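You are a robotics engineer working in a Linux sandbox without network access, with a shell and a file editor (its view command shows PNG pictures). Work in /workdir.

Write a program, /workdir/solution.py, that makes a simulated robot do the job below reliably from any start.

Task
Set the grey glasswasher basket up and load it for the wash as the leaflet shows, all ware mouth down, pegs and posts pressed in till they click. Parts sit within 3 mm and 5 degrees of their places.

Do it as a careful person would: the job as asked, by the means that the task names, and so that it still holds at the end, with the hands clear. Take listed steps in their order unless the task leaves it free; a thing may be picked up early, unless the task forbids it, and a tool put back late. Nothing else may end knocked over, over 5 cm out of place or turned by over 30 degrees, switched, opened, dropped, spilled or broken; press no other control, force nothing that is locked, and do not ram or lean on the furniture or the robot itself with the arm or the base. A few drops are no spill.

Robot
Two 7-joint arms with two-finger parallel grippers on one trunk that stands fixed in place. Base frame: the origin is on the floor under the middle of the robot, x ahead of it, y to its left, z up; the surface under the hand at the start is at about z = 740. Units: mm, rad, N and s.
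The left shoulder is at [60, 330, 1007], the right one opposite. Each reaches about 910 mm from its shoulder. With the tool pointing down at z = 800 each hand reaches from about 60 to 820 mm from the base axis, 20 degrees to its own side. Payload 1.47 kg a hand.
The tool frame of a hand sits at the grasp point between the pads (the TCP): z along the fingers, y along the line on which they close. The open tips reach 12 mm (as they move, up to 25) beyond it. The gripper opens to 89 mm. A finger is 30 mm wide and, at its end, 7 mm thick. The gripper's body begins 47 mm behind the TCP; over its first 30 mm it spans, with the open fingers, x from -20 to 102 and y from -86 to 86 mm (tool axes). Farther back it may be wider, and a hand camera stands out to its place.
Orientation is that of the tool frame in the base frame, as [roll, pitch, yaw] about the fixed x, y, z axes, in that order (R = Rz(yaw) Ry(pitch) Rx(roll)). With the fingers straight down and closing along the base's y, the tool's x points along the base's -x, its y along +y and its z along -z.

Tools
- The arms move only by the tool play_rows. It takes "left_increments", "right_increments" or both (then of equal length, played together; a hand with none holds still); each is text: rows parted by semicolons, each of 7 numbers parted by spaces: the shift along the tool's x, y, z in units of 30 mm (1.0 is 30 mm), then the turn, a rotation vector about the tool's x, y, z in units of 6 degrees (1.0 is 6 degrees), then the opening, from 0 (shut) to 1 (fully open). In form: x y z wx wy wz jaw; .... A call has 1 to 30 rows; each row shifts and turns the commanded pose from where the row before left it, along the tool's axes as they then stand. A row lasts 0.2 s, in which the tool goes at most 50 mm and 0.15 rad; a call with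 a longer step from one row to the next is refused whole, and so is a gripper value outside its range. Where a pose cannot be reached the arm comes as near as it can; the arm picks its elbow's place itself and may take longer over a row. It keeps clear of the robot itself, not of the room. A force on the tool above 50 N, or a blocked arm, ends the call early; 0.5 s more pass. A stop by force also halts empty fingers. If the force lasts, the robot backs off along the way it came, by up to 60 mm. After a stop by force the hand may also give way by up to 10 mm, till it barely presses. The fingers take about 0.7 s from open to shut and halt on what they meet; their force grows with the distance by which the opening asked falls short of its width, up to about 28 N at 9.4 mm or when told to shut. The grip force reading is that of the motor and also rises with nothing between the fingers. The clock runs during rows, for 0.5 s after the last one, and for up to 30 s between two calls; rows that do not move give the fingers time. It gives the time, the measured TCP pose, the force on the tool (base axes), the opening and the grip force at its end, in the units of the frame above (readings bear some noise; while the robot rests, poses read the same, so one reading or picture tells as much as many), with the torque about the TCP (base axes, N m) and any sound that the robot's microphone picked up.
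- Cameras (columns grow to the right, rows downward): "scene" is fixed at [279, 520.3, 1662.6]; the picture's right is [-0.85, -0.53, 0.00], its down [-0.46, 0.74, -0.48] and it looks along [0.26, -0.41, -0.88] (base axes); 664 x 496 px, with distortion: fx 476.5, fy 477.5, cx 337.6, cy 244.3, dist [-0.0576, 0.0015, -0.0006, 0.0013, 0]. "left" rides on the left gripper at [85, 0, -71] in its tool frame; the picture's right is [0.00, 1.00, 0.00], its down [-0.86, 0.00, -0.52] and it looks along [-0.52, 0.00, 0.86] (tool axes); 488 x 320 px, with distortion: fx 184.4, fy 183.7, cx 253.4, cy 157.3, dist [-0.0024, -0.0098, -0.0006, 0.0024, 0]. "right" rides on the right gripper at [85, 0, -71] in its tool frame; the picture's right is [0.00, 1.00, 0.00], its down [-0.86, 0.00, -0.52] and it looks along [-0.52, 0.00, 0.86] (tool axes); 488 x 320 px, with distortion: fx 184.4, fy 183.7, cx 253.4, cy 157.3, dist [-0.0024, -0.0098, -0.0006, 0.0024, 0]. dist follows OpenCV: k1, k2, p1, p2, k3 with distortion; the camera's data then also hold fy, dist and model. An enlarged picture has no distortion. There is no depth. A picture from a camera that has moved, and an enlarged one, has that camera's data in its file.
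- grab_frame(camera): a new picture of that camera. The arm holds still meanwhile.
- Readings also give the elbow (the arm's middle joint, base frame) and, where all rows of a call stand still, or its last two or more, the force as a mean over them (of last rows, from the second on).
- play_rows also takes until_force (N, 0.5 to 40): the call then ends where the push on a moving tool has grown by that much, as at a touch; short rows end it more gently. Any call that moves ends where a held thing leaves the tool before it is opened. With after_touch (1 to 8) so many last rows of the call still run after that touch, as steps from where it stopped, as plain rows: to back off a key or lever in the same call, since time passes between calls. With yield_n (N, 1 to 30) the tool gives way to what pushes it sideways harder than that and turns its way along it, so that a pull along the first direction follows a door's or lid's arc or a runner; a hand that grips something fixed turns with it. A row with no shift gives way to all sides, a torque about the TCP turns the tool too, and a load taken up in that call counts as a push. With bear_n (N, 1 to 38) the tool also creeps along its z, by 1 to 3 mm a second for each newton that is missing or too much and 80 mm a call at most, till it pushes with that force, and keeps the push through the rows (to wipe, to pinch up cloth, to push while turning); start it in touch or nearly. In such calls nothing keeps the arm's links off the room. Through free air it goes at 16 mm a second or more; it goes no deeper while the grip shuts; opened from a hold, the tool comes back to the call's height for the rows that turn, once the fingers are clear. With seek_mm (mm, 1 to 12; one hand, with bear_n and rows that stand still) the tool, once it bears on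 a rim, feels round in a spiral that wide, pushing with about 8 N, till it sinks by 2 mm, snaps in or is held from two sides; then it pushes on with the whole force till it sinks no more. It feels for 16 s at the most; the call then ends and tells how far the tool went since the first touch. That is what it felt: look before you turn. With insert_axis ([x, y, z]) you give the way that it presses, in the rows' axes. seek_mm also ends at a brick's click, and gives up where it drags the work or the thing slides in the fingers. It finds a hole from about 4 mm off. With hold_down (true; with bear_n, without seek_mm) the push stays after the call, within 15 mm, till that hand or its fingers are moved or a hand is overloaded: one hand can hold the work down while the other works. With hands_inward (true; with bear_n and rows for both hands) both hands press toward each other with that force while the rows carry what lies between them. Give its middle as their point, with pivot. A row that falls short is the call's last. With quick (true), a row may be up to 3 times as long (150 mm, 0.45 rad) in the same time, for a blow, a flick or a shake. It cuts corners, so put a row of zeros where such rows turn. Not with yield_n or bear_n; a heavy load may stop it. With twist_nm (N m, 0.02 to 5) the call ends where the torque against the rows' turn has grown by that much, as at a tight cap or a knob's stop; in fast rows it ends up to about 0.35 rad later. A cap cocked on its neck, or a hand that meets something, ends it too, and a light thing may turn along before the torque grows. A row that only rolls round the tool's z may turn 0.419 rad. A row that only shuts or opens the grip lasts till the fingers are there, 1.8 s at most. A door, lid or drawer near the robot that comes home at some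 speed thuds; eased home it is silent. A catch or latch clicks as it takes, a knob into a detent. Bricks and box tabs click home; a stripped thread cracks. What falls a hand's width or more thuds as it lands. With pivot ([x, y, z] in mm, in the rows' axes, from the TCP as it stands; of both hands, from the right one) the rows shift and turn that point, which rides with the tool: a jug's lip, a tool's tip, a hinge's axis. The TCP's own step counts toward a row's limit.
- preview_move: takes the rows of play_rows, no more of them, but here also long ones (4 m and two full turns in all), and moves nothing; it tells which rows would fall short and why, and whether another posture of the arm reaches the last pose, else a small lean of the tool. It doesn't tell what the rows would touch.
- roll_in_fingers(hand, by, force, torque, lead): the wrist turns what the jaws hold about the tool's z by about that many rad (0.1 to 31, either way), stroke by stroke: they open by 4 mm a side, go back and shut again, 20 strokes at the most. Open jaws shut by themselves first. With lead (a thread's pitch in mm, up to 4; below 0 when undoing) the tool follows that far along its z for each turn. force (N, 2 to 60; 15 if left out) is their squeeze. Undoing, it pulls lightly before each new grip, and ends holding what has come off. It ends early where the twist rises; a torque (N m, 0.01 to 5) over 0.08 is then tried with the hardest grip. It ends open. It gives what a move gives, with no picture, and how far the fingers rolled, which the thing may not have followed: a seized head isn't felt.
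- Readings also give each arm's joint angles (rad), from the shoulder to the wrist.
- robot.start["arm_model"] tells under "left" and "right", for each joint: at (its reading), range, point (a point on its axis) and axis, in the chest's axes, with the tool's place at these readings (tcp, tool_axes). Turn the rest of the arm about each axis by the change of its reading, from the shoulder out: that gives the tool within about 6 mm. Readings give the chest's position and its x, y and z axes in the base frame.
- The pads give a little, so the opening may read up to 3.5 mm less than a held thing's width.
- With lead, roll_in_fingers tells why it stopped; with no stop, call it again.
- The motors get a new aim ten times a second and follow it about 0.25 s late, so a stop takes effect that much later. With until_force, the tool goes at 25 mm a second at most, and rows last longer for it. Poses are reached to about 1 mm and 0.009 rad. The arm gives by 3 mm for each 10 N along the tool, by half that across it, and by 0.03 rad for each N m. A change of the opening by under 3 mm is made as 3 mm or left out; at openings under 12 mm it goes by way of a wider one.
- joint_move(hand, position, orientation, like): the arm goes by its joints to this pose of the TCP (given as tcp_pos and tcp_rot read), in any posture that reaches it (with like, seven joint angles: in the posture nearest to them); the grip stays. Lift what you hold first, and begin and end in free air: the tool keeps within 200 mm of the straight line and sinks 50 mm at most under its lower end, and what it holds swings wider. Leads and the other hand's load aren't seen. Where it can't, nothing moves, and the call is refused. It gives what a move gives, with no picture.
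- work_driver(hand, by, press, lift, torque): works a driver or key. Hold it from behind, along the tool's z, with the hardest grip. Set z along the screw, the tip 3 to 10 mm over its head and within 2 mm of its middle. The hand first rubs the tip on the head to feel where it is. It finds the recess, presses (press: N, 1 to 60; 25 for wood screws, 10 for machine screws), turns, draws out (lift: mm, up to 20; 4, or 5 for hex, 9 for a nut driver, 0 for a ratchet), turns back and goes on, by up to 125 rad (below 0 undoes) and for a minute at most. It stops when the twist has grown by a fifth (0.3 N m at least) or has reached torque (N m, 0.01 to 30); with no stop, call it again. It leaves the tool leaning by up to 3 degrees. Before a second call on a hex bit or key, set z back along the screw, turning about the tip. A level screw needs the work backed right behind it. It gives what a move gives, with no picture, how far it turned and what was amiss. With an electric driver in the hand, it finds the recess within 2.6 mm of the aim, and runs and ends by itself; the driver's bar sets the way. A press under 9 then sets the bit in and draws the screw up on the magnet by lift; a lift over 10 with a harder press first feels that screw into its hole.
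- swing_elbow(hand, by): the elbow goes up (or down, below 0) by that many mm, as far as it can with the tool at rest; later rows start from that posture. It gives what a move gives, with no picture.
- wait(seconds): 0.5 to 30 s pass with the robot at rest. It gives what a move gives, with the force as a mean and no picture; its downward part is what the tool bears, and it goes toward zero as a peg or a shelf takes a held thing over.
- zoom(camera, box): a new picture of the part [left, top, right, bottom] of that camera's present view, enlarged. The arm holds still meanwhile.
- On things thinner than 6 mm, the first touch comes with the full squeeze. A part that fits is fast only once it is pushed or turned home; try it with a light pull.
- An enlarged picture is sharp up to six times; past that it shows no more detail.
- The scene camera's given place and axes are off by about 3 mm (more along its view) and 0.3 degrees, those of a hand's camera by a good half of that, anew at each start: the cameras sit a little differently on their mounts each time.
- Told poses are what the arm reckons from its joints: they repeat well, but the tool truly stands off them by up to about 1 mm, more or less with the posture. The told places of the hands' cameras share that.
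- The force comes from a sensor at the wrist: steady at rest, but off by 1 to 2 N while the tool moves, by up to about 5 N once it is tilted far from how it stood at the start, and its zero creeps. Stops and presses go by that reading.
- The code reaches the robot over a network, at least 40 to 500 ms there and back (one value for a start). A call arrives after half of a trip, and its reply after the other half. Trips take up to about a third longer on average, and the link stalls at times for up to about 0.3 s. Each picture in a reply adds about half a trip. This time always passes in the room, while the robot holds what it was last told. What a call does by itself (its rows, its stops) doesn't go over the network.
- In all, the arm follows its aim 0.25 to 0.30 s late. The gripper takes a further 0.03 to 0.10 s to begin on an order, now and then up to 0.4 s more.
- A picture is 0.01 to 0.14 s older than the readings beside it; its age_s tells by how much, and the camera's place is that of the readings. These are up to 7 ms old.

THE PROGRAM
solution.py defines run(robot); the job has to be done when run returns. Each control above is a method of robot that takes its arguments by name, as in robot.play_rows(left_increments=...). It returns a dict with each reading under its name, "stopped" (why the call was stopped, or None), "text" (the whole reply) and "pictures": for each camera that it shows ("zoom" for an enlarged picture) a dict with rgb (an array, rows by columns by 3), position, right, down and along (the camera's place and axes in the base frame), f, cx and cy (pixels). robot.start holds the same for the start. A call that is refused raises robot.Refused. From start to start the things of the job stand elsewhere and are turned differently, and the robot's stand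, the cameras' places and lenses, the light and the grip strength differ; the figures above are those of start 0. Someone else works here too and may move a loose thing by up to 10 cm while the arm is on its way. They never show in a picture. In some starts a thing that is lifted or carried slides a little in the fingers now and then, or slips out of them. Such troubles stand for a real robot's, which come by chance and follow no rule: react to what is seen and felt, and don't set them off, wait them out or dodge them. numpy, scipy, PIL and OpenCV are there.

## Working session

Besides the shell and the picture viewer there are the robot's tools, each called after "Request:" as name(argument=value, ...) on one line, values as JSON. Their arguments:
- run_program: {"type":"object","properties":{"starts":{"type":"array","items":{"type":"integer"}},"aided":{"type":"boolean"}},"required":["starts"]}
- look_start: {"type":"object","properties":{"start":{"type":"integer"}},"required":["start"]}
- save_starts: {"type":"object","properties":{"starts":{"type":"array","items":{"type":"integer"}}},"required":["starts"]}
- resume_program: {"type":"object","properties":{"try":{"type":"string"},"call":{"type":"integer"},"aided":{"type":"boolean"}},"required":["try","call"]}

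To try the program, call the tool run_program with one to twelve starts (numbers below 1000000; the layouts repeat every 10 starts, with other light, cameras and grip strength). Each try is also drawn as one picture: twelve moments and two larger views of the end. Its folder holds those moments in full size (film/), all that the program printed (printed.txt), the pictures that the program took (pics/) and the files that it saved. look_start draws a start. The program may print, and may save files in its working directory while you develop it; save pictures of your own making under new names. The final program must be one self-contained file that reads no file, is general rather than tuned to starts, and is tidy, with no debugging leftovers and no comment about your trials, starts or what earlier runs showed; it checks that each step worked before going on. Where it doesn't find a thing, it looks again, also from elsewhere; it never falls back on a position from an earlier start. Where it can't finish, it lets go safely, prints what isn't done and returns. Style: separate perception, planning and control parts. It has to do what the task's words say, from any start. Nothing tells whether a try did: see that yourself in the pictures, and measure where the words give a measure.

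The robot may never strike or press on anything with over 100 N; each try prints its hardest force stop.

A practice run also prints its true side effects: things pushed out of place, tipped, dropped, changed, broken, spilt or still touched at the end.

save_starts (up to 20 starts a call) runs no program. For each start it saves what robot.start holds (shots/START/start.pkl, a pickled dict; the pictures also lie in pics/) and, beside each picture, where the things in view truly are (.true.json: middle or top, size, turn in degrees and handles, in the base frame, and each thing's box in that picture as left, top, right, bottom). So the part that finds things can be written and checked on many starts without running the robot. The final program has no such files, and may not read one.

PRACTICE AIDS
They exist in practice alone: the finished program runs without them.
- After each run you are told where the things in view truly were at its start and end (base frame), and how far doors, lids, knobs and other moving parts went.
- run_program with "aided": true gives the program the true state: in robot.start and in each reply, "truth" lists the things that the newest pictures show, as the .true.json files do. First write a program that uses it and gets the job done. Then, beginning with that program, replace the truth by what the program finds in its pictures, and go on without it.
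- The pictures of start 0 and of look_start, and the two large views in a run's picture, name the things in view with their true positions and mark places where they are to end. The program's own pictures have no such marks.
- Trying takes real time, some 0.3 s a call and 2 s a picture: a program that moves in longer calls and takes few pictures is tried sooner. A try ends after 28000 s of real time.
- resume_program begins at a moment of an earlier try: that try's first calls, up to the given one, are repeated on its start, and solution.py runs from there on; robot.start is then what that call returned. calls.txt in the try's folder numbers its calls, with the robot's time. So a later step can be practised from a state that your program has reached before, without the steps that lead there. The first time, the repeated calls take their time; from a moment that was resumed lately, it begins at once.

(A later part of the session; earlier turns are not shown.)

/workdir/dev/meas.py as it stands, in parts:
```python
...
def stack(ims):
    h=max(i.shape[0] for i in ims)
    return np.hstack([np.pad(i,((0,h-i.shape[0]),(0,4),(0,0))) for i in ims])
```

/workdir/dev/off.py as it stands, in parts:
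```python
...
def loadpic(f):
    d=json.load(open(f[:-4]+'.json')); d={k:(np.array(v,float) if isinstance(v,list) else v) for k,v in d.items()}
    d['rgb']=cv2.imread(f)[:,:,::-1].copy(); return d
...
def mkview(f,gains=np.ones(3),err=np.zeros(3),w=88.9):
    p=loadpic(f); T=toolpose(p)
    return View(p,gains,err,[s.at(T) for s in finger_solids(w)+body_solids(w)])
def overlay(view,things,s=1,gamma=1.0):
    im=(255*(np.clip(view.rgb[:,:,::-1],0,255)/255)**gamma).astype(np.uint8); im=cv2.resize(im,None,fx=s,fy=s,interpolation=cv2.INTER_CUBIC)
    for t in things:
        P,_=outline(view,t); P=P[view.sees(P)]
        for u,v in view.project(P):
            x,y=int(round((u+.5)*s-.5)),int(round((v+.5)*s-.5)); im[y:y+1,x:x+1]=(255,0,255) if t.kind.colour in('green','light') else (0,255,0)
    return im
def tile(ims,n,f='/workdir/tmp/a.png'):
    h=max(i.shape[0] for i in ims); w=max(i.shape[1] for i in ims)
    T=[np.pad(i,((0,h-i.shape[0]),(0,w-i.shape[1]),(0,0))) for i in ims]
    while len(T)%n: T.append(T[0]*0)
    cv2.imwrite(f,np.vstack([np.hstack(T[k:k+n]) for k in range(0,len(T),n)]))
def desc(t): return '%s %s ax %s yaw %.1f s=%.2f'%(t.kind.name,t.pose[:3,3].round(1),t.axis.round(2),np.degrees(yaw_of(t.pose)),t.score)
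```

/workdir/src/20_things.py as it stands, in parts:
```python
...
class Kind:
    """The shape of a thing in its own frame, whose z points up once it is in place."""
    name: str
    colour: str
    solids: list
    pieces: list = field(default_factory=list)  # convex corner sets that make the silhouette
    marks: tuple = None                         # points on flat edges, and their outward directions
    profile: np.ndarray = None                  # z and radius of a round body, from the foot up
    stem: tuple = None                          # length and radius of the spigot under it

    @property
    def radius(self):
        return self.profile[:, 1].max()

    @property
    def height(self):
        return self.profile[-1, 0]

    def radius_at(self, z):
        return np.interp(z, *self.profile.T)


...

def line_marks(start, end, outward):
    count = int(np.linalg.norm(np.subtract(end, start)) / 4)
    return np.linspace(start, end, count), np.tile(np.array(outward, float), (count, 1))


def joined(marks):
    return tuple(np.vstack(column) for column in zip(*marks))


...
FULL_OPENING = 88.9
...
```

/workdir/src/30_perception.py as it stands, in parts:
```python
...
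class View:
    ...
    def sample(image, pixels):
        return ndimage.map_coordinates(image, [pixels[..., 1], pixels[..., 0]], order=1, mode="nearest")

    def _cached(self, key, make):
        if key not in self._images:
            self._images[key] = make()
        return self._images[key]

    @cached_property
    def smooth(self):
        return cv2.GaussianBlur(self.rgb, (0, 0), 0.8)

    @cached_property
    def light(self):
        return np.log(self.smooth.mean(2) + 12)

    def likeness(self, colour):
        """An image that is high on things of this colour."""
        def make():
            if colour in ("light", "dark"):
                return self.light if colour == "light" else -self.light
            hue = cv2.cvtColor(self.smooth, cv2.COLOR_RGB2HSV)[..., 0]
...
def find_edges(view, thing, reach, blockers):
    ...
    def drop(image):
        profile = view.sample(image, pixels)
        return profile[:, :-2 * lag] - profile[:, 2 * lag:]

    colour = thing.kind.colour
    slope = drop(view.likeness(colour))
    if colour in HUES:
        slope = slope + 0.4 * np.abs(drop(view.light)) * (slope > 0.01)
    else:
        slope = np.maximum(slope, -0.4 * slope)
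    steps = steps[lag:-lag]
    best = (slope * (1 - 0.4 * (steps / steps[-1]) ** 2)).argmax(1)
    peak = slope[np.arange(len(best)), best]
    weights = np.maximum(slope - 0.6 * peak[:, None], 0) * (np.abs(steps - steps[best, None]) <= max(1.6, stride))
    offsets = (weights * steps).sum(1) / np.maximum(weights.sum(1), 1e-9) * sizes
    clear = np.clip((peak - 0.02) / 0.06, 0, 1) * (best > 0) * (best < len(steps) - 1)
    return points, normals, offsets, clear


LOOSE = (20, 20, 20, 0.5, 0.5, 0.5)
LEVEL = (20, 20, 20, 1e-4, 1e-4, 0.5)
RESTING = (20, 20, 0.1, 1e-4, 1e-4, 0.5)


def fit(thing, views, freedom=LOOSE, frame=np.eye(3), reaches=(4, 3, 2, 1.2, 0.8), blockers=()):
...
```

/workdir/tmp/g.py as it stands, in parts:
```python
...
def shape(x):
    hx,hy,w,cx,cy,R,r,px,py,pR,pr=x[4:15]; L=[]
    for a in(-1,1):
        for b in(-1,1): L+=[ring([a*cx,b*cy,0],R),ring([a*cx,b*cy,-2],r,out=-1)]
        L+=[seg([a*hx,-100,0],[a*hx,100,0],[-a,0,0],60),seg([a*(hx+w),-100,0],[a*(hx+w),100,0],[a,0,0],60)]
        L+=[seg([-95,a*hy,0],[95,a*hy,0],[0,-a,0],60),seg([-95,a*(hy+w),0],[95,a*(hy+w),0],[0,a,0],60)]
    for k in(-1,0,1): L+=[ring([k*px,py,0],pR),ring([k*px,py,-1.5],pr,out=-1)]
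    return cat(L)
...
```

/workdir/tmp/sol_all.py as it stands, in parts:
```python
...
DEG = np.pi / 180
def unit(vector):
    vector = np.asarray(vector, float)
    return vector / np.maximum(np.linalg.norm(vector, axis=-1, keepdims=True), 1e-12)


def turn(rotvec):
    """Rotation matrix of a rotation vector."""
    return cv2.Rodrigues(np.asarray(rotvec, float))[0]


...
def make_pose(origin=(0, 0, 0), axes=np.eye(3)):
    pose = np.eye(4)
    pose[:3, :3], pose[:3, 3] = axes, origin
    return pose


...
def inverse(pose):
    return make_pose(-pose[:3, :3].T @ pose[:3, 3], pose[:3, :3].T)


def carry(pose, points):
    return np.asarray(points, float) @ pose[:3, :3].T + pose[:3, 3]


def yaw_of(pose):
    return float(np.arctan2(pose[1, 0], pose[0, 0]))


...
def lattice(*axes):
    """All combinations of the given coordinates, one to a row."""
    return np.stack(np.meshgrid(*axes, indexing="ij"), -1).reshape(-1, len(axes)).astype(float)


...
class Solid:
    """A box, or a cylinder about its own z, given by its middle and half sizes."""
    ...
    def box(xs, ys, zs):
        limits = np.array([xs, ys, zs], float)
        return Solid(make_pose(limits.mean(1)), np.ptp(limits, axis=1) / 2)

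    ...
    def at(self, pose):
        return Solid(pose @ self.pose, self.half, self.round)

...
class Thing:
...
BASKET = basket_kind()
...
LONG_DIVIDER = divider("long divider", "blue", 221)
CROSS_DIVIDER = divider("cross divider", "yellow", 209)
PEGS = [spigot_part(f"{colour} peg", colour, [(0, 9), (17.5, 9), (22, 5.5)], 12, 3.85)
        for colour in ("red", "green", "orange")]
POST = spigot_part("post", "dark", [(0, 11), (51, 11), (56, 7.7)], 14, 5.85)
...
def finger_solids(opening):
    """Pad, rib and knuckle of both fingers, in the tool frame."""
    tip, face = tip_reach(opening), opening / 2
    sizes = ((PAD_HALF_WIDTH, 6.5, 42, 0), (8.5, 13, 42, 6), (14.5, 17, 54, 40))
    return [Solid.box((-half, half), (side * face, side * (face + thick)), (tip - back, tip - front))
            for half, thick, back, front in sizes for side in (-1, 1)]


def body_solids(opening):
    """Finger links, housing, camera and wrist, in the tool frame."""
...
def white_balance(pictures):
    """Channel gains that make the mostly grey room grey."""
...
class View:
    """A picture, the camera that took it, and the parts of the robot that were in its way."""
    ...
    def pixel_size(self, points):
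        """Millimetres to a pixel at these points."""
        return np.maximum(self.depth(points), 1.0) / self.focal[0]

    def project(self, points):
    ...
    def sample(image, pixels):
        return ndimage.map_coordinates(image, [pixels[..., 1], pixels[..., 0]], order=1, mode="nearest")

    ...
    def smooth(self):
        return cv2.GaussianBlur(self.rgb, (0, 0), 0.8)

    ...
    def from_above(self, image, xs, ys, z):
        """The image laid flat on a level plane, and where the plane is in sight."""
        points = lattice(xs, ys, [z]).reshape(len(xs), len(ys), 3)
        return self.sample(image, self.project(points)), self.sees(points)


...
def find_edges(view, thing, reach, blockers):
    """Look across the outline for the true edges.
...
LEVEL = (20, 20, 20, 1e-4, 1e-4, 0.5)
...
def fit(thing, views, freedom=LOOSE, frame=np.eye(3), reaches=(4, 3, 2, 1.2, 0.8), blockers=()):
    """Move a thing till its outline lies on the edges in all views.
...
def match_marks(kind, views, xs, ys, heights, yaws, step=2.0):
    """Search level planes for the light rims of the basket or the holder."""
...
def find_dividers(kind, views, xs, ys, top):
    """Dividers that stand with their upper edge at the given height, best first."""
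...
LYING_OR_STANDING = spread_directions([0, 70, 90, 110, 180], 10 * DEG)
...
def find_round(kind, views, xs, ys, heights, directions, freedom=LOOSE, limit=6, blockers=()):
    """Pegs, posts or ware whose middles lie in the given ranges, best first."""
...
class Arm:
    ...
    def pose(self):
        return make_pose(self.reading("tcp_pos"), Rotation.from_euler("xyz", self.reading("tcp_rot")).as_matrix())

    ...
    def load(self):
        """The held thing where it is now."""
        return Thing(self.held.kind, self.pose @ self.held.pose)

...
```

```bash
cd /workdir && cat > tmp/c3.py <<'E'
import sys; sys.path.insert(0,'dev')
from off import *
from scipy.optimize import least_squares
res={}
for n in (10,11,12,15,16,17,18,19,20,21,22,25):
    d=pickle.load(open(f'runs/009_start{n}/cal.pkl','rb'))
    for side in ('right','left'):
        b,V=d[side]
        B=[(p,T,w) for k,p,T,w in V if k=='b']
        if len(B)<4: continue
        g=white_balance([p for p,_,_ in B])
        views=[View(p,g,blockers=[s.at(T) for s in finger_solids(w)+body_solids(w)]) for p,T,w in B]
        base=[(v.eye.copy(),v.axes.copy()) for v in views]
        def setx(x):
            for i,(v,(e,A)) in enumerate(zip(views,base)):
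                v.eye=e+x[4:7]@A+x[10+3*i:13+3*i]; v.axes=turn(x[7:10]*DEG).T@A
            return make_pose(x[:3],turn(Z*x[3]*DEG))
        x=np.r_[b[:3,3],np.degrees(yaw_of(b)),np.zeros(6+3*len(B))]
        for reach in (5,4,3,2,1.5,1):
            P=setx(x); obs=[]
            for v in views:
                pts,nm,off,cl=find_edges(v,Thing(BASKET,P),reach,[]); ok=cl>0.5
                sz=v.pixel_size(pts)
                obs.append((carry(inverse(P),pts)[ok],nm[ok],(v.project(pts)+nm*(off/sz)[:,None])[ok],sz[ok]))
            def f(x):
                P=setx(x)
                return np.concatenate([((v.project(carry(P,p))-t)*nm).sum(1)*sz for v,(p,nm,t,sz) in zip(views,obs)]+[x[4:7]*.05,x[7:10]*1.5,x[10:]*.6,[(x[2]-790)*0.3]])
            s=least_squares(f,x,loss='soft_l1',f_scale=max(.2,reach/5),max_nfev=8); x=s.x
        res[n,side]=x
        print(n,side,len(B),x[:4],x[4:7],x[7:10],np.median(np.abs(s.fun)).round(2),x[10:].std().round(2),flush=True)
pickle.dump(res,open('tmp/he.pkl','wb'))
E
time python tmp/c3.py
```

```text
10 right 7 [555.7  100.55 790.08  -0.3 ] [ 1.77 -1.23  1.94] [-0.13 -0.12  0.39] 0.38 0.2
10 left 7 [555.67 100.49 789.98   0.05] [-0.34 -0.78 -1.27] [-0.03  0.12 -0.07] 0.31 0.17
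11 right 7 [555.01   0.5  789.98  -0.22] [ 0.99 -0.75  0.81] [-0.13 -0.19  0.16] 0.34 0.16
11 left 7 [554.16   0.09 789.68  -0.04] [ 0.37  0.84 -1.56] [-0.12  0.13 -0.06] 0.3 0.19
12 right 7 [555.79 -48.9  789.9    0.27] [ 1.42 -2.2   6.22] [-0.31 -0.08 -0.23] 0.48 0.85
12 left 7 [554.95 -49.98 790.19  -0.02] [-0.51  0.98  0.28] [-0.02 -0.02 -0.13] 0.2 0.11
15 left 7 [654.82 149.86 789.95  -0.23] [0.52 0.72 2.36] [-0.03  0.13  0.1 ] 0.48 0.21
16 right 7 [504.34  50.88 790.02  -0.06] [0.65 0.56 4.26] [-0.13  0.07  0.1 ] 0.46 1.08
16 left 7 [504.67  50.6  789.94   0.02] [-0.04  1.98  0.21] [-0.11  0.19  0.08] 0.36 0.1
17 right 7 [605.5   -0.01 789.98  -0.29] [ 2.22 -0.41  2.43] [-0.1   0.04  0.32] 0.3 1.63
17 left 7 [605.47  -0.37 789.86  -0.1 ] [ 0.26 -0.56  1.06] [-0.18 -0.09  0.16] 0.31 0.19
18 left 7 [604.77 149.87 790.16  -0.46] [ 0.04 -0.41  1.87] [-0.12 -0.23  0.47] 0.54 0.21
19 right 7 [554.62  -0.15 790.06  -0.41] [ 0.07 -0.36  2.28] [-0.03 -0.05  0.55] 0.46 0.22
19 left 7 [554.93  -0.21 789.85  -0.03] [ 1.9  -0.42  1.41] [-0.   -0.05  0.19] 0.24 0.19
20 right 7 [554.04 100.71 789.77  -0.19] [1.54 1.78 2.07] [-0.03  0.04  0.22] 0.25 0.89
20 left 7 [554.42 100.91 790.05   0.  ] [ 0.32 -0.47  0.11] [-0.1   0.05 -0.06] 0.43 0.32
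21 right 7 [555.02   0.1  789.94  -0.07] [ 1.46  1.17 -0.52] [-0.11 -0.15  0.02] 0.24 0.16
21 left 7 [555.81  -0.66 789.87   0.05] [-1.01  0.96  1.35] [-0.08 -0.11  0.01] 0.41 1.52
22 right 7 [554.97 -50.05 789.84  -0.39] [2.61 0.36 1.63] [-0.07 -0.11  0.37] 0.35 1.64
22 left 7 [554.92 -50.54 790.27  -0.05] [ 0.16 -0.94 -0.8 ] [-0.06 -0.05  0.02] 0.3 0.11
25 left 7 [654.59 150.29 790.24  -0.04] [0.35 3.24 0.3 ] [ 0.01  0.09 -0.1 ] 0.22 0.35
real	0m16.295s
user	0m31.813s
sys	0m0.104s
```

```bash
cd /workdir && cat > tmp/c4.py <<'E'
import sys; sys.path.insert(0,'dev')
from off import *
res=pickle.load(open('tmp/he.pkl','rb'))
n,side=int(sys.argv[1]),sys.argv[2]
d=pickle.load(open(f'runs/009_start{n}/cal.pkl','rb')); b,V=d[side]
B=[(p,T,w) for k,p,T,w in V if k=='b']; x=res[n,side]
print(x[10:].reshape(-1,3).T)
ims=[]
for i,(p,T,w) in enumerate(B):
    v=View(p,blockers=[s.at(T) for s in finger_solids(w)+body_solids(w)])
    v.eye=v.eye+x[4:7]@v.axes+x[10+3*i:13+3*i]; v.axes=turn(x[7:10]*DEG).T@v.axes
    t=Thing(BASKET,make_pose(x[:3],turn(Z*x[3]*DEG)))
    pts,nm,off,cl=find_edges(v,t,1,[])
    print(i,p['f'],p['cx'],p['cy'],p['rgb'].shape,np.median(off[cl>.5]).round(2),np.median(np.abs(off[cl>.5])).round(2),(cl>.5).mean().round(2))
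    if i in (0,4): ims.append(overlay(v,[t],2)[40:640,100:900])
tile(ims,2)
E
python tmp/c4.py 10 right
```

```text
[[-0.13  0.01 -0.01 -0.26  0.12  0.15  0.1 ]
 [-0.35  0.18 -0.48  0.25  0.08 -0.02  0.1 ]
 [-0.08  0.   -0.13  0.39  0.08 -0.2   0.02]]
0 257.2 244.1 189.6 (321, 488, 3) 0.44 0.46 0.92
1 249.1 242.9 187.8 (321, 488, 3) 0.37 0.44 0.92
2 242.7 245.2 188.3 (321, 488, 3) 0.4 0.44 0.93
3 255.0 263.1 227.5 (321, 488, 3) 0.28 0.3 0.95
4 296.7 239.5 227.5 (321, 488, 3) 0.34 0.36 0.92
5 254.5 271.1 227.8 (321, 488, 3) 0.33 0.35 0.94
6 263.4 231.9 230.1 (321, 488, 3) 0.28 0.32 0.91
```

View /workdir/tmp/a.png

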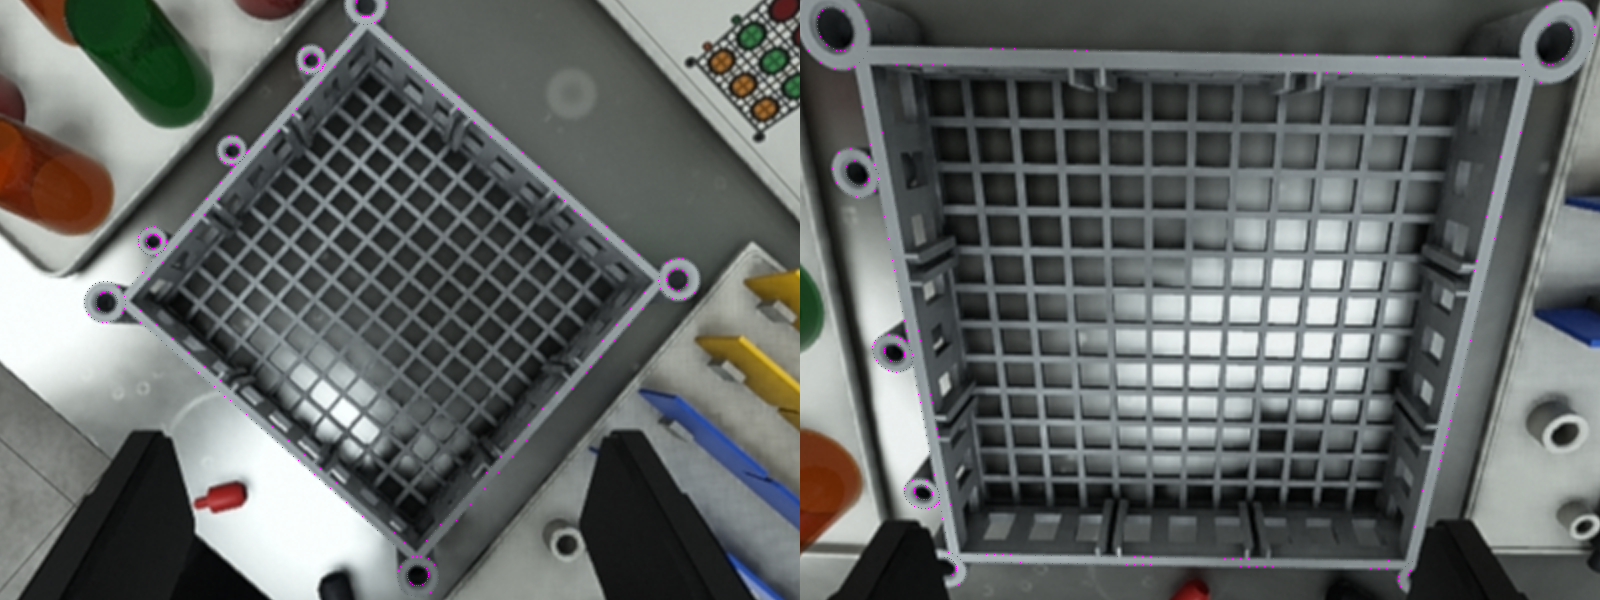

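```bash
cd /workdir && python - <<'E'
import re
s=open('src/30_perception.py').read()
old=s[s.index("    steps = steps[lag:-lag]\n"):s.index("LOOSE = (20")]
new='''    steps = steps[lag:-lag]
    each = np.arange(len(points))
    best = (slope * (1 - 0.4 * (steps / steps[-1]) ** 2)).argmax(1)
    clear = np.clip((slope[each, best] - 0.02) / 0.06, 0, 1) * (best > 0) * (best < len(steps) - 1)
    # Blur leaves an edge in place only in the plain colour values, so these give its exact place.
    change = np.stack([drop(channel) for channel in view.channels], -1)
    change = (change * unit(change[each, best])[:, None]).sum(-1)
    best = (change * (np.abs(steps - steps[best, None]) <= max(1.6, stride))).argmax(1)
    weights = np.maximum(change - 0.6 * change[each, best, None], 0)
    weights *= np.abs(steps - steps[best, None]) <= max(1.6, stride)
    return points, normals, (weights * steps).sum(1) / np.maximum(weights.sum(1), 1e-9) * sizes, clear


'''
s=s.replace(old,new)
s=s.replace('''    @cached_property
    def light(self):''','''    @cached_property
    def channels(self):
        return cv2.split(self.smooth)

    @cached_property
    def light(self):''')
open('src/30_perception.py','w').write(s)
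E
sed -i 's/for reach in (5,4,3,2,1.5,1):/for reach in (6,5,4,4,3,2,1.5,1):/; s/x\[10:\]\*.6/x[10:]*(3 if reach>2 else .6)/' tmp/c3.py
export OMP_NUM_THREADS=1; time python tmp/c3.py
```

```text
10 right 7 [555.59 100.56 790.24  -0.18] [ 1.71 -1.09  2.06] [-0.1  -0.09  0.27] 0.2 0.22
10 left 7 [555.56 100.49 790.11   0.07] [-0.27 -0.5  -1.14] [ 0.03  0.12 -0.09] 0.18 0.14
11 right 7 [554.95   0.49 790.13  -0.16] [ 0.8  -0.65  0.83] [-0.11 -0.15  0.12] 0.18 0.16
11 left 7 [554.11   0.08 789.83   0.09] [ 0.31  1.02 -1.52] [-0.08  0.17 -0.2 ] 0.16 0.16
12 right 7 [555.58 -49.07 789.94   0.08] [ 1.31 -1.26  6.58] [-0.16 -0.1  -0.02] 0.21 0.21
12 left 7 [554.89 -49.99 790.27   0.01] [-0.57  1.05  0.31] [-0.01 -0.01 -0.15] 0.12 0.1
15 left 7 [654.69 149.81 790.05  -0.09] [0.38 0.75 2.5 ] [-0.02  0.18 -0.01] 0.24 0.14
16 right 7 [504.24  50.86 790.18  -0.07] [0.4  1.03 4.37] [-0.05  0.12  0.11] 0.23 1.44
16 left 7 [504.58  50.57 790.05   0.19] [-0.09  2.19  0.31] [-0.07  0.23 -0.1 ] 0.18 0.12
17 right 7 [605.43  -0.05 790.07  -0.23] [ 2.09 -0.34  2.47] [-0.09  0.07  0.27] 0.17 1.67
17 left 7 [605.38  -0.39 789.97   0.11] [ 0.16 -0.42  1.13] [-0.15 -0.04 -0.05] 0.18 0.18
18 left 7 [604.6  149.77 790.34  -0.19] [-0.    0.1   1.96] [-0.03 -0.17  0.19] 0.27 0.17
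19 right 7 [554.55  -0.23 790.18  -0.21] [-0.14 -0.24  2.31] [-0.01  0.02  0.35] 0.22 0.21
19 left 7 [554.89  -0.23 789.91   0.1 ] [ 1.9  -0.29  1.46] [ 0.03 -0.03  0.05] 0.13 0.17
20 right 7 [553.98 100.6  789.73  -0.08] [1.35 1.98 2.31] [0.01 0.09 0.12] 0.13 0.24
20 left 7 [554.31 100.88 790.22   0.09] [ 0.3  -0.15  0.22] [-0.03  0.08 -0.16] 0.21 0.31
21 right 7 [554.97   0.09 790.04  -0.03] [ 1.35  1.24 -0.49] [-0.09 -0.12 -0.01] 0.13 0.14
21 left 7 [554.81  -0.07 790.24   0.14] [-1.62  1.84  1.46] [-0.04 -0.12 -0.09] 0.19 0.14
22 right 7 [554.75 -50.15 789.89  -0.23] [2.41 0.57 1.86] [-0.05 -0.07  0.2 ] 0.18 0.1
22 left 7 [554.85 -50.54 790.41  -0.04] [ 0.17 -0.88 -0.78] [-0.04 -0.05  0.01] 0.16 0.09
25 left 7 [654.53 150.28 790.27  -0.01] [0.34 3.25 0.38] [ 0.02  0.1  -0.13] 0.14 0.34
real	0m19.251s
user	0m19.032s
sys	0m0.124s
```

```bash
cd /workdir && cat > tmp/c5.py <<'E'
import sys; sys.path.insert(0,'dev')
from off import *
res=pickle.load(open('tmp/he.pkl','rb'))
ims=[]; 
acc={1:[],-1:[]}
noms={'left':[],'right':[]}
for (n,side),x in res.items():
    d=pickle.load(open(f'runs/009_start{n}/cal.pkl','rb')); b,V=d[side]
    loc=np.array([carry(inverse(T),p['position']) for k,p,T,w in V]); ax=np.array([np.array([p['right'],p['down'],p['along']])@T[:3,:3] for k,p,T,w in V]).mean(0)
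    print(n,side,np.median(loc,0),ax[2].round(4)*1000,ax[0]*1000)
    if x[10:].std()>0.5: continue
    for k,p,T,w in V:
        if k!='f': continue
        v=View(p); 
        v.eye=np.median(loc,0)+x[4:7]@ax; v.axes=turn(x[7:10]*DEG).T@ax
        for s in (1,-1):
            zs=np.arange(20,-30,-0.1); xs=np.arange(-25,30,0.1)
            P=lattice(zs,xs); P=np.c_[P[:,1],np.full(len(P),s*w/2),P[:,0]].reshape(len(zs),len(xs),3)
            g=v.sample(v.rgb.mean(2),v.project(P)); acc[s].append(g)
for s in (1,-1):
    A=np.array(acc[s]); m=np.clip(A,0,110).mean(0); m=(255*(m/110)).astype(np.uint8)
    m=cv2.cvtColor(m,cv2.COLOR_GRAY2BGR)
    for k in range(0,550,50): m[::5,k]=(0,255,0)
    for k in range(0,500,50): m[k,::5]=(0,255,0)
    ims.append(m)
tile(ims,2)
E
python tmp/c5.py
```

```text
10 right [ 85.26  -0.8  -71.94] [-516.7    0.2  856.2] [  -0.79 1000.01   -0.67]
10 left [ 85.81   0.14 -71.25] [-516.8   -0.5  856.1] [   0.32 1000.      0.69]
11 right [ 85.56  -0.81 -71.98] [-517.8   -0.7  855.5] [  -0.66 1000.02    0.47]
11 left [ 85.62   0.24 -71.4 ] [-517.3   -0.   855.8] [ -0.39 999.97  -0.17]
12 right [ 85.38  -0.67 -71.9 ] [-516.7   -0.2  856.2] [ -1.2  999.99  -0.46]
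12 left [ 85.88   0.25 -71.45] [-517.    -0.7  856. ] [ -0.59 999.99   0.47]
15 left [ 85.67   0.46 -71.29] [-517.1    0.2  855.9] [ -0.14 999.99  -0.37]
16 right [ 85.47  -0.62 -72.  ] [-516.9   -0.8  856. ] [ -1.31 999.99   0.17]
16 left [ 85.81   0.18 -71.38] [-517.7   -0.3  855.5] [  0.06 999.99   0.34]
17 right [ 85.41  -0.71 -72.03] [-517.6    0.4  855.6] [  0.12 999.99  -0.41]
17 left [ 85.5    0.27 -71.22] [-516.9    0.3  856. ] [   0.47 1000.     -0.11]
18 left [ 85.79   0.43 -71.25] [-516.9    0.2  856. ] [  -0.2  1000.01   -0.4 ]
19 right [ 85.49  -0.83 -71.8 ] [-517.5    0.6  855.7] [  0.71 999.98  -0.31]
19 left [ 85.48   0.09 -71.16] [-517.1    0.9  855.9] [   1.33 1000.03   -0.19]
20 right [ 85.33  -0.87 -71.98] [-516.8    0.   856.1] [  0.18 999.98   0.11]
20 left [ 85.73   0.33 -71.27] [-517.4    0.2  855.7] [   0.13 1000.02   -0.16]
21 right [ 85.29  -0.87 -71.89] [-517.3    1.1  855.8] [   1.27 1000.01   -0.49]
21 left [ 85.6    0.1  -71.21] [-516.8    0.4  856.1] [  0.98 999.98   0.14]
22 right [ 85.35  -0.73 -72.05] [-517.6   -0.3  855.6] [  -1.25 1000.01   -0.43]
22 left [ 85.81   0.32 -71.54] [-517.6    0.   855.7] [  -1.05 1000.     -0.65]
25 left [ 85.92   0.28 -71.13] [-516.9    0.3  856. ] [  -0.33 1000.01   -0.51]
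```

View /workdir/tmp/a.png

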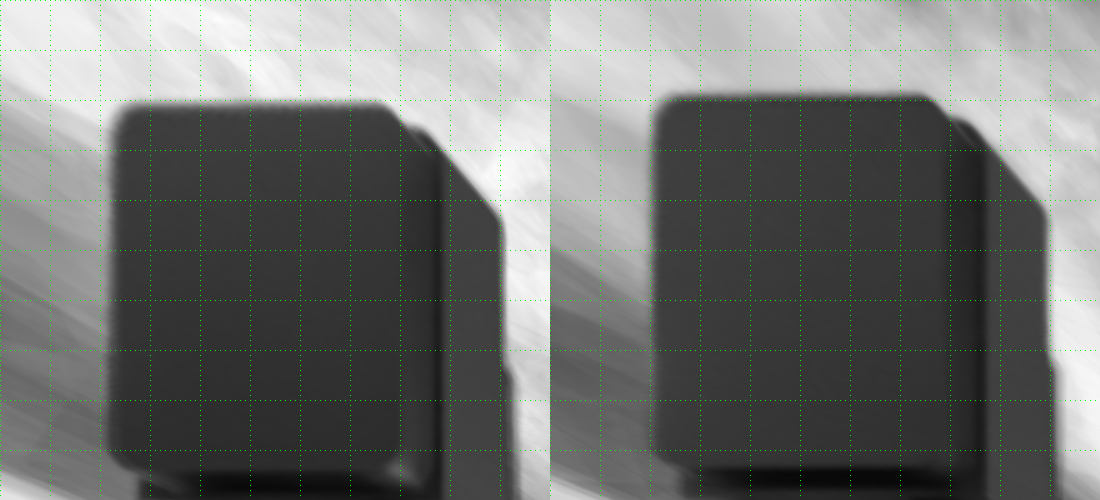

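```bash
cd /workdir && cat > tmp/c6.py <<'E'
import sys; sys.path.insert(0,'dev')
from off import *
res=pickle.load(open('tmp/he.pkl','rb'))
AX=np.array([[0,1,0],[-0.8559,0,-0.5172],[-0.5172,0,0.8559]]); NOM=np.array([85.5,0,-71.6])
# edges: (a,b,out) in plane y=s*w/2
E={'tip':((-10,10),(11,10),(0,1)),'far':((-14.4,6),(-14.4,-20),(-1,0)),'near':((24.8,-4),(24.8,-14),(1,0)),'slant':((19.3,5.5),(23.6,0.5),(0.76,0.65))}
rows={'left':[],'right':[]}
for (n,side),x in res.items():
    if x[10:].std()>0.5: continue
    d=pickle.load(open(f'runs/009_start{n}/cal.pkl','rb')); b,V=d[side]
    for k,p,T,w in V:
        if k!='f': continue
        v=View(p); v.eye=NOM+x[4:7]@AX; v.axes=turn(x[7:10]*DEG).T@AX
        r=[]
        for name,(a,b_,o) in E.items():
            for s in (1,-1):
                t=np.linspace(a,b_,20); st=np.arange(-3,3,0.05)
                Q=t[:,None]+st[:,None]*np.array(o); P=np.stack([Q[...,0],np.full(Q.shape[:2],s*w/2),Q[...,1]],-1)
                g=v.sample(v.smooth.mean(2),v.project(P)); dg=g[:,10:]-g[:,:-10]; wt=np.maximum(dg-0.6*dg.max(1,keepdims=True),0)
                off=(wt*st[5:-5]).sum(1)/wt.sum(1); ok=dg.max(1)>4
                r.append(np.median(off[ok]) if ok.sum()>5 else np.nan)
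        rows[side].append(r)
for s in rows: print(s,'\n',np.nanmedian(rows[s],0),'\n',np.nanstd(rows[s],0))
print(np.array(rows['right']))
E
python tmp/c6.py 2>&1 | grep -v Warn
```

```text
  off=(wt*st[5:-5]).sum(1)/wt.sum(1); ok=dg.max(1)>4
left 
 [-0.03  0.08  0.35  0.32  0.35  0.06 -0.56 -0.52] 
 [0.37 0.35 0.37 0.35 0.36 0.28 0.39 0.95]
right 
 [-1.04  2.43 -1.89  1.8   1.8  -0.67  0.09  0.37] 
 [0.19 0.21 0.3  0.24 0.29 0.24 0.42 0.64]
[[-1.1   2.52 -2.31   nan  2.15 -0.64  0.31  0.66]
 [-0.82  2.57 -2.29  1.78  2.17 -0.69  0.33  0.68]
 [-1.07  2.41 -1.87   nan  1.73 -0.6   0.09  0.36]
 [-1.01  2.43 -1.88  1.93  1.75 -0.6   0.1   0.12]
 [-1.11  2.64 -2.52   nan  1.99 -1.12  0.66  0.86]
 [-1.    2.65 -2.53  2.26  1.96 -1.16  0.57  0.86]
 [-1.54  1.88 -1.6    nan  1.24 -0.37 -0.42  0.68]
 [-1.4   1.99 -1.54  1.41  1.25 -0.4  -0.34  0.14]
 [-1.17  2.37 -1.78   nan  1.43 -0.93 -0.2   0.07]
 [-1.14  2.39 -1.75  1.93  1.43 -0.92 -0.22  0.05]
 [-1.01  2.41 -1.91   nan  1.79 -0.62  0.01  0.16]
 [-0.86  2.42 -1.88  1.8   1.8  -0.64  0.05  2.65]
 [-1.    2.46 -1.99   nan  1.84 -0.91  0.09  0.36]
 [-0.89  2.5  -1.97  1.71  1.86 -0.94  1.22  0.37]]
```

```bash
cd /workdir && cat > tmp/c7.py <<'E'
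import sys; sys.path.insert(0,'dev')
from off import *
res=pickle.load(open('tmp/he.pkl','rb'))
E={'tip':((-10,10),(11,10),(0,1)),'far':((-14.4,6),(-14.4,-20),(-1,0)),'near':((24.8,-4),(24.8,-14),(1,0)),'near2':((26,-19),(26,-27),(1,0)),'slant':((19.3,5.5),(23.6,0.5),(0.76,0.65))}
rows={'left':[],'right':[]}
for (n,side),x in res.items():
    if x[10:].std()>0.5: continue
    d=pickle.load(open(f'runs/009_start{n}/cal.pkl','rb')); b,V=d[side]
    loc=np.array([carry(inverse(T),p['position']) for k,p,T,w in V]); ax=np.array([np.array([p['right'],p['down'],p['along']])@T[:3,:3] for k,p,T,w in V]).mean(0)
    for k,p,T,w in V:
        if k!='f': continue
        v=View(p); v.eye=np.median(loc,0)+x[4:7]@ax; v.axes=turn(x[7:10]*DEG).T@ax
        r=[]
        for name,(a,b_,o) in E.items():
            for s in (1,-1):
                t=np.linspace(a,b_,20); st=np.arange(-3,3,0.05)
                Q=t[:,None]+st[:,None]*np.array(o); P=np.stack([Q[...,0],np.full(Q.shape[:2],s*w/2),Q[...,1]],-1)
                g=v.sample(v.smooth.mean(2),v.project(P)); dg=g[:,10:]-g[:,:-10]; wt=np.maximum(dg-0.6*dg.max(1,keepdims=True),0)
                off=(wt*st[5:-5]).sum(1)/(wt.sum(1)+1e-9); ok=dg.max(1)>4
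                r.append(np.median(off[ok]) if ok.sum()>5 else np.nan)
        rows[side].append(r)
for s in rows: print(s,'\n',np.nanmedian(rows[s],0),'\n',np.nanstd(rows[s],0))
E
python tmp/c7.py 2>&1 | grep -v Warn
```

```text
left 
 [-0.23  0.75 -0.46  0.68  0.88 -0.11  0.73 -0.21 -0.2  -0.15] 
 [0.43 0.29 0.23 0.35 0.28 0.38 0.4  0.92 0.34 0.95]
right 
 [ 0.06  0.79  0.02  0.25  0.56  0.09  0.36 -0.07 -0.25  0.04] 
 [0.2  0.52 0.42 0.3  0.25 0.3  0.36 0.54 0.41 0.82]
```

```bash
cd /workdir && cat >> src/20_things.py <<'E'
def open_fingers_kind():
    """The outline of the open fingers as their own camera sees it, laid into the planes of the pads."""
    edges = (((-10, 10.35), (12, 10.35), (0, 1)), ((-14.5, 6), (-14.5, -20), (-1, 0)),
             ((25.15, -4), (25.15, -15), (1, 0)), ((19.2, 5.4), (23.5, 0.4), (0.76, 0.65)))
    marks = [line_marks((*start, side * FULL_OPENING / 2), (*end, side * FULL_OPENING / 2), (*outward, 0), 0.7)
             for start, end, outward in edges for side in (-1, 1)]
    return Kind("fingers", "dark", [Solid.box((-1, 1), (-1, 1), (-1, 1))], marks=joined(marks))


OPEN_FINGERS = Thing(open_fingers_kind(), make_pose(axes=turn(X * np.pi / 2)))


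E
python - <<'E'
s=open('/workdir/src/20_things.py').read()
s=s.replace('''def line_marks(start, end, outward):
    count = int(np.linalg.norm(np.subtract(end, start)) / 4)''','''def line_marks(start, end, outward, spacing=4.0):
    count = int(np.linalg.norm(np.subtract(end, start)) / spacing)''')
s=s.replace('''    @property
    def solids(self):
        return [solid.at(self.pose) for solid in self.kind.solids]
''','''    @property
    def solids(self):
        return [solid.at(self.pose) for solid in self.kind.solids]

    def at(self, frame):
        return Thing(self.kind, frame @ self.pose, self.score)
''')
open('/workdir/src/20_things.py','w').write(s)
E
cat > tmp/c8.py <<'E'
import sys; sys.path.insert(0,'dev')
from off import *
res=pickle.load(open('tmp/he.pkl','rb'))
for n in (10,11,12,15,16,17,18,19,20,21,22,25):
  d=pickle.load(open(f'runs/009_start{n}/cal.pkl','rb'))
  for side in ('right','left'):
    b,V=d[side]; out=[]
    for k,p,T,w in V:
        if k!='f': continue
        v=View(p); f0=OPEN_FINGERS.at(T); f=f0
        f=fit(f,[v],(10,10,10,1e-5,1e-5,1e-5),reaches=(4,3,2,1.2,0.8,0.6))
        e=v.axes@(f0.pose-f.pose)[:3,3]; out.append((e,round(f.score,2)))
    x=res.get((n,side))
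    print(n,side,*out,None if x is None else x[4:7]+100*DEG*np.array([x[8],-x[7],0]))
E
python tmp/c8.py
```

```text
10 right (array([ 1.24, -0.71,  1.45]), np.float32(0.97)) (array([-0.24, -0.47,  0.81]), np.float32(0.96)) [ 1.56 -0.92  2.06]
10 left (array([-0.25, -0.48, -1.35]), np.float32(0.98)) (array([-0.32, -0.06, -1.27]), np.float32(0.99)) [-0.07 -0.56 -1.14]
11 right (array([ 0.1 , -0.5 ,  1.08]), np.float32(0.99)) (array([ 0.18, -0.35,  0.5 ]), np.float32(1.0)) [ 0.54 -0.47  0.83]
11 left (array([ 0.24,  0.65, -1.36]), np.float32(0.91)) (array([ 0.34,  0.54, -1.21]), np.float32(1.0)) [ 0.6   1.17 -1.52]
12 right (array([ 0.43, -0.65,  5.92]), np.float32(1.0)) (array([ 0.43, -0.8 ,  5.47]), np.float32(0.99)) [ 1.15 -0.99  6.58]
12 left (array([-0.79,  1.08,  0.13]), np.float32(0.98)) (array([-0.61,  0.75,  1.07]), np.float32(0.97)) [-0.58  1.06  0.31]
15 right (array([1.3 , 0.49, 0.18]), np.float32(0.85)) None
15 left (array([0.36, 0.19, 2.23]), np.float32(0.98)) (array([0.52, 0.43, 2.22]), np.float32(0.98)) [0.69 0.78 2.5 ]
16 right (array([-0.  ,  1.26,  4.52]), np.float32(1.0)) (array([0.3 , 1.18, 4.59]), np.float32(1.0)) [0.6  1.11 4.37]
16 left (array([0.23, 1.97, 0.28]), np.float32(0.96)) (array([ 0.2 ,  2.27, -0.18]), np.float32(0.98)) [0.3  2.32 0.31]
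17 right (array([ 1.51, -0.56,  1.92]), np.float32(0.97)) (array([ 1.47, -0.17,  2.67]), np.float32(0.99)) [ 2.21 -0.19  2.47]
17 left (array([-0.15, -0.3 ,  0.79]), np.float32(1.0)) (array([-0.53, -0.16,  0.66]), np.float32(0.96)) [ 0.08 -0.16  1.13]
18 right (array([-1.03,  0.33,  4.21]), np.float32(0.9)) None
18 left (array([-0.75,  0.09,  1.77]), np.float32(0.97)) (array([-0.86, -0.12,  2.08]), np.float32(0.97)) [-0.3   0.15  1.96]
19 right (array([-0.51, -0.55,  2.69]), np.float32(0.97)) (array([-0.6 , -0.64,  2.62]), np.float32(0.98)) [-0.1  -0.22  2.31]
19 left (array([ 1.48, -0.68,  0.46]), np.float32(0.96)) (array([1.61, 0.05, 0.97]), np.float32(1.0)) [ 1.85 -0.34  1.46]
20 right (array([1.43, 1.56, 2.33]), np.float32(0.98)) (array([1.62, 1.72, 2.14]), np.float32(0.94)) [1.51 1.96 2.31]
20 left (array([ 0.02, -0.04,  0.77]), np.float32(0.98)) (array([ 0.37, -0.15,  0.6 ]), np.float32(0.98)) [ 0.43 -0.09  0.22]
21 right (array([ 1.01,  0.97, -1.46]), np.float32(0.99)) (array([ 1.45,  1.7 , -0.57]), np.float32(0.95)) [ 1.13  1.4  -0.49]
21 left (array([-1.91,  1.72,  1.07]), np.float32(0.91)) (array([-2.06,  1.74,  1.08]), np.float32(0.99)) [-1.83  1.9   1.46]
22 right (array([1.69, 0.43, 1.18]), np.float32(0.99)) (array([2.1 , 0.51, 1.72]), np.float32(0.96)) [2.3  0.65 1.86]
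22 left (array([-0.3 , -0.55, -0.98]), np.float32(0.98)) (array([-0.56, -0.88, -0.73]), np.float32(0.96)) [ 0.08 -0.8  -0.78]
25 right (array([ 2.1 , -0.01, -4.3 ]), np.float32(0.58)) None
25 left (array([0.72, 2.72, 0.21]), np.float32(0.98)) (array([0.37, 2.85, 0.32]), np.float32(0.96)) [0.51 3.21 0.38]
```

```bash
cd /workdir && cat dev/e3.py | head -50; cat > tmp/t2.py <<'E'
import sys; sys.path.insert(0,'dev')
from off import *
ims=[]
for i in map(int,sys.argv[1:]):
    fr=sorted(glob.glob(f'runs/006_start{i}/pics/*_right.png'))[1:]; fl=sorted(glob.glob(f'runs/006_start{i}/pics/*_left.png'))[1:]
    gr=white_balance([loadpic(f) for f in fr]); gl=white_balance([loadpic(f) for f in fl])
    V=[mkview(f,gr) for f in fr]+[mkview(f,gl) for f in fl]
    print([v.eye.round(0).tolist() for v in V])
    t0=time.time()
    b=match_marks(BASKET,[V[1],V[5]],(450,750),(-200,250),[790],np.arange(-4,5,2)*DEG)
    b=fit(b,V,LEVEL,reaches=(5,4,3,2,1.5)); c=b.pose[:3,3]
    D=[t for k in (LONG_DIVIDER,CROSS_DIVIDER) for t in find_dividers(k,V[:4],(450,850),(-550,0),b.pose[2,3]+4)]
    blk=[s for t in D+[b] for s in t.solids]
    T=[]
    for k in PEGS+[POST]:
        F=find_round(k,V[:4],(c[0]-260,c[0]+260),(c[1]-560,c[1]+100),[750,758,766],LYING_OR_STANDING,blockers=blk,limit=8)
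        for t in F: print('  ',desc(t))
        print(round(time.time()-t0,1)); T+=F
    ims+=[overlay(V[1],T+D,1,0.8),overlay(V[2],T+D,1,0.8)]
tile(ims,2)
E
export OMP_NUM_THREADS=1; python tmp/t2.py 0 4
```

```text
def run(robot):
    e=Ex(robot)
    jm(e,'right',[450,-300,1050],down(0))
    print(e.last['text'])
    jm(e,'left',[450,300,1050],down(0))
    for k in range(6):
        e.last=robot.play_rows(right_increments='0.0167 0 0 0 0 0 1'); print(e.last['right_tcp_pos'],e.last['time'])
    for k in range(3):
        e.last=robot.play_rows(right_increments='0 0 0 0 0 0 1'); print(e.last['right_tcp_pos'],e.last['time'])
    for k in range(6):
        e.last=robot.play_rows(right_increments='-0.0167 0 0 0 0 0 1'); print(e.last['right_tcp_pos'],e.last['time'])
    for k in range(6):
        e.last=robot.play_rows(right_increments='0 %f 0 0 0 0 1'%(1.5*(-1)**k)); print(e.last['right_tcp_pos'],e.last['time'],e.last['right_joint angles'])
    r=robot.preview_move(right_increments='5 0 0 0 0 0 1;10 0 0 0 0 0 1'); print(r)
    r=robot.preview_move(right_increments='0 0 0 0 0 20 1;0 0 0 0 0 20 1'); print(r)
    r=robot.preview_move(right_increments='0 0 1 0 0 0 1'); print(r)
    # gripper pictures
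    T=np.array([520,-60,1020.])
    e.go('right',T,down(0))
    Rl=frame([0,-0.855,0.518],[0,0.518,0.855])
    Rl=frame([0,-1,0],[0,0,1])@Rot.from_euler('y',31.2,degrees=True).as_matrix()
    e.go('left',[520,250,1000],down(-90,45))
    e.go('left',[520,200,1000],down(-90,90))
    for yaw in (0,90):
        e.go('right',T,down(yaw))
        for j in (1,0.35,0.0):
            e.go('right',T,down(yaw),jaw=j); e.last=robot.wait(seconds=1); print(e.last['right_gripper_width'],e.last['right_tcp_pos'])
            e.zoom('left',T+[0,0,50],150)
            e.zoom('left',T+[0,0,0],50)
    e.snap('left')
    robot.grab_frame(camera='scene')
    # closeness
    s=np.sqrt(.5)
    H=np.array([520,-40,950.])
    e.go('left',[520,200,1050],down(-90,45))
    a=np.array([0,-s,-s])
    Rr=frame([0,s,-s],a); Rl=frame(a,[1,0,0])
    e.go('right',T,down(0),jaw=0.2)
    e.go('right',H,frame([0,s,-s],[1,0,0]))
    e.go('right',H,Rr)
    e.go('left',H-a*120,Rl,jaw=0.4)
    for d in (80,60,50,45):
        e.go('left',H-a*d,Rl); print(e.last['text'][:200])
    e.snap('left'); e.snap('right'); robot.grab_frame(camera='scene')
[[487.0, -399.0, 1106.0], [488.0, -149.0, 1106.0], [636.0, -51.0, 1106.0], [655.0, -329.0, 1106.0], [517.0, 330.0, 1105.0], [516.0, 99.0, 1105.0]]
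   red peg [379.2 102.4 744.1] ax [ 0.75 -0.64  0.15] yaw 47.4 s=0.97
   red peg [ 410.2 -403.5  763.4] ax [-0.04  0.08 -1.  ] yaw 0.9 s=0.73
4.7
   green peg [ 359.6 -116.5  744.6] ax [0.98 0.19 0.08] yaw 35.9 s=0.87
6.1
   orange peg [ 398.7 -200.5  745.9] ax [0.14 0.97 0.18] yaw -8.0 s=0.96
7.5
   post [ 438.5 -138.2  758.1] ax [ 0.98 -0.18 -0.01] yaw 79.7 s=0.95
   post [ 829.6 -208.   753.1] ax [-0.55 -0.83  0.  ] yaw -33.5 s=0.85
   post [361.7 -34.8 744.6] ax [ 0.55  0.83 -0.01] yaw -33.5 s=0.75
   post [592.  201.9 757.9] ax [ 0.96  0.15 -0.22] yaw -70.2 s=0.60
   post [481.8 207.  750.9] ax [ 0.98 -0.12  0.14] yaw 66.9 s=0.58
   post [582.6 177.7 782.2] ax [-0.73  0.5  -0.46] yaw 43.5 s=0.53
13.9
[[487.0, -399.0, 1106.0], [486.0, -150.0, 1107.0], [636.0, -48.0, 1105.0], [655.0, -330.0, 1106.0], [517.0, 329.0, 1105.0], [517.0, 101.0, 1106.0]]
   red peg [ 506.6 -456.3  750.8] ax [ 0.99 -0.14  0.  ] yaw -113.9 s=0.98
   red peg [ 456.8 -508.9  754. ] ax [0.05 0.86 0.5 ] yaw -2.1 s=0.73
4.5
   green peg [448.7 -33.  750.5] ax [-0.57 -0.82  0.03] yaw -34.3 s=0.99
6.1
   orange peg [ 419.  -113.7  749.9] ax [-0.07  1.    0.05] yaw 4.0 s=0.96
7.6
   post [ 641.4 -452.   752.8] ax [-0.55  0.83  0.01] yaw 33.4 s=0.98
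   post [ 427.5 -326.4  760.4] ax [ 0.79 -0.61 -0.01] yaw 52.6 s=0.97
   post [ 550.6 -255.3  761.1] ax [-0.   -1.   -0.01] yaw -0.2 s=0.91
   post [761.9 -15.8 753.5] ax [ 0.88  0.47 -0.  ] yaw -62.1 s=0.88
   post [566.9  93.5 768.5] ax [ 1.    0.03 -0.03] yaw 84.4 s=0.57
   post [520.9  11.2 770. ] ax [-0.31  0.89 -0.34] yaw 16.5 s=0.54
   post [638.1  75.6 776.6] ax [ 0.24  0.83 -0.51] yaw -10.7 s=0.53
   post [682.   78.4 765.2] ax [ 0.45  0.86 -0.23] yaw -25.6 s=0.44
15.7
```

View /workdir/tmp/a.png

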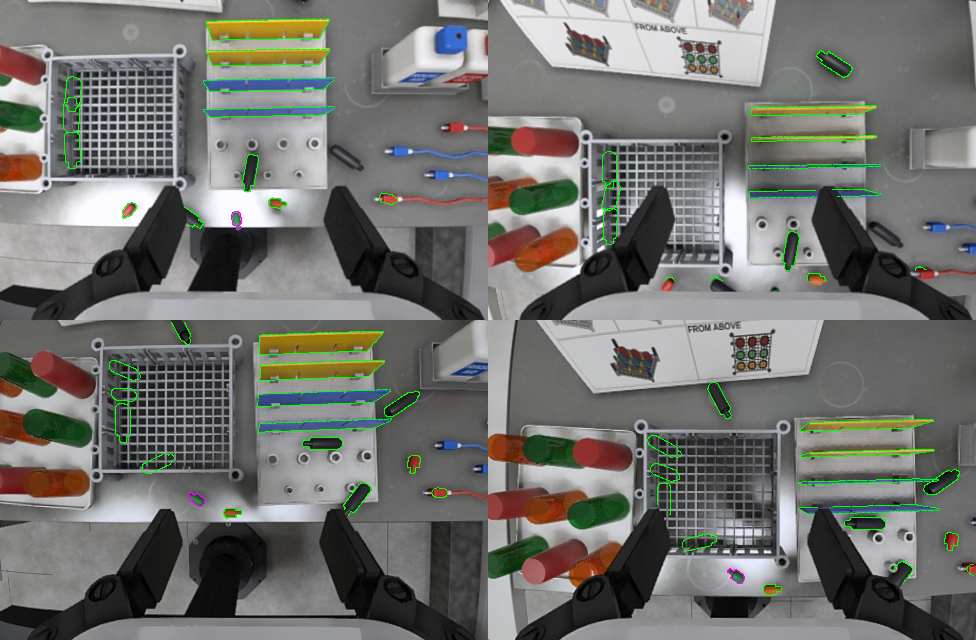

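```bash
cd /workdir && cat > tmp/t3.py <<'E'
import sys; sys.path.insert(0,'dev')
from off import *
ims=[]
for i in map(int,sys.argv[1:]):
    fr=sorted(glob.glob(f'runs/006_start{i}/pics/*_right.png'))[1:]; fl=sorted(glob.glob(f'runs/006_start{i}/pics/*_left.png'))[1:]
    gr=white_balance([loadpic(f) for f in fr]); gl=white_balance([loadpic(f) for f in fl])
    V=[mkview(f,gr) for f in fr]+[mkview(f,gl) for f in fl]
    xs=np.arange(1050,300,-3.); ys=np.arange(600,-700,-3.)
    F=[v.from_above(v.smooth.min(2),xs,ys,740) for v in V]
    m=np.min([np.where(s,f,999) for f,s in F],0); m[m>900]=0
    ims.append(np.repeat(m.astype(np.uint8)[...,None],3,2))
tile(ims,3)
E
export OMP_NUM_THREADS=1; python tmp/t3.py 0 2 3 4 5 6 7 8 9
```

```text
(no output)
```

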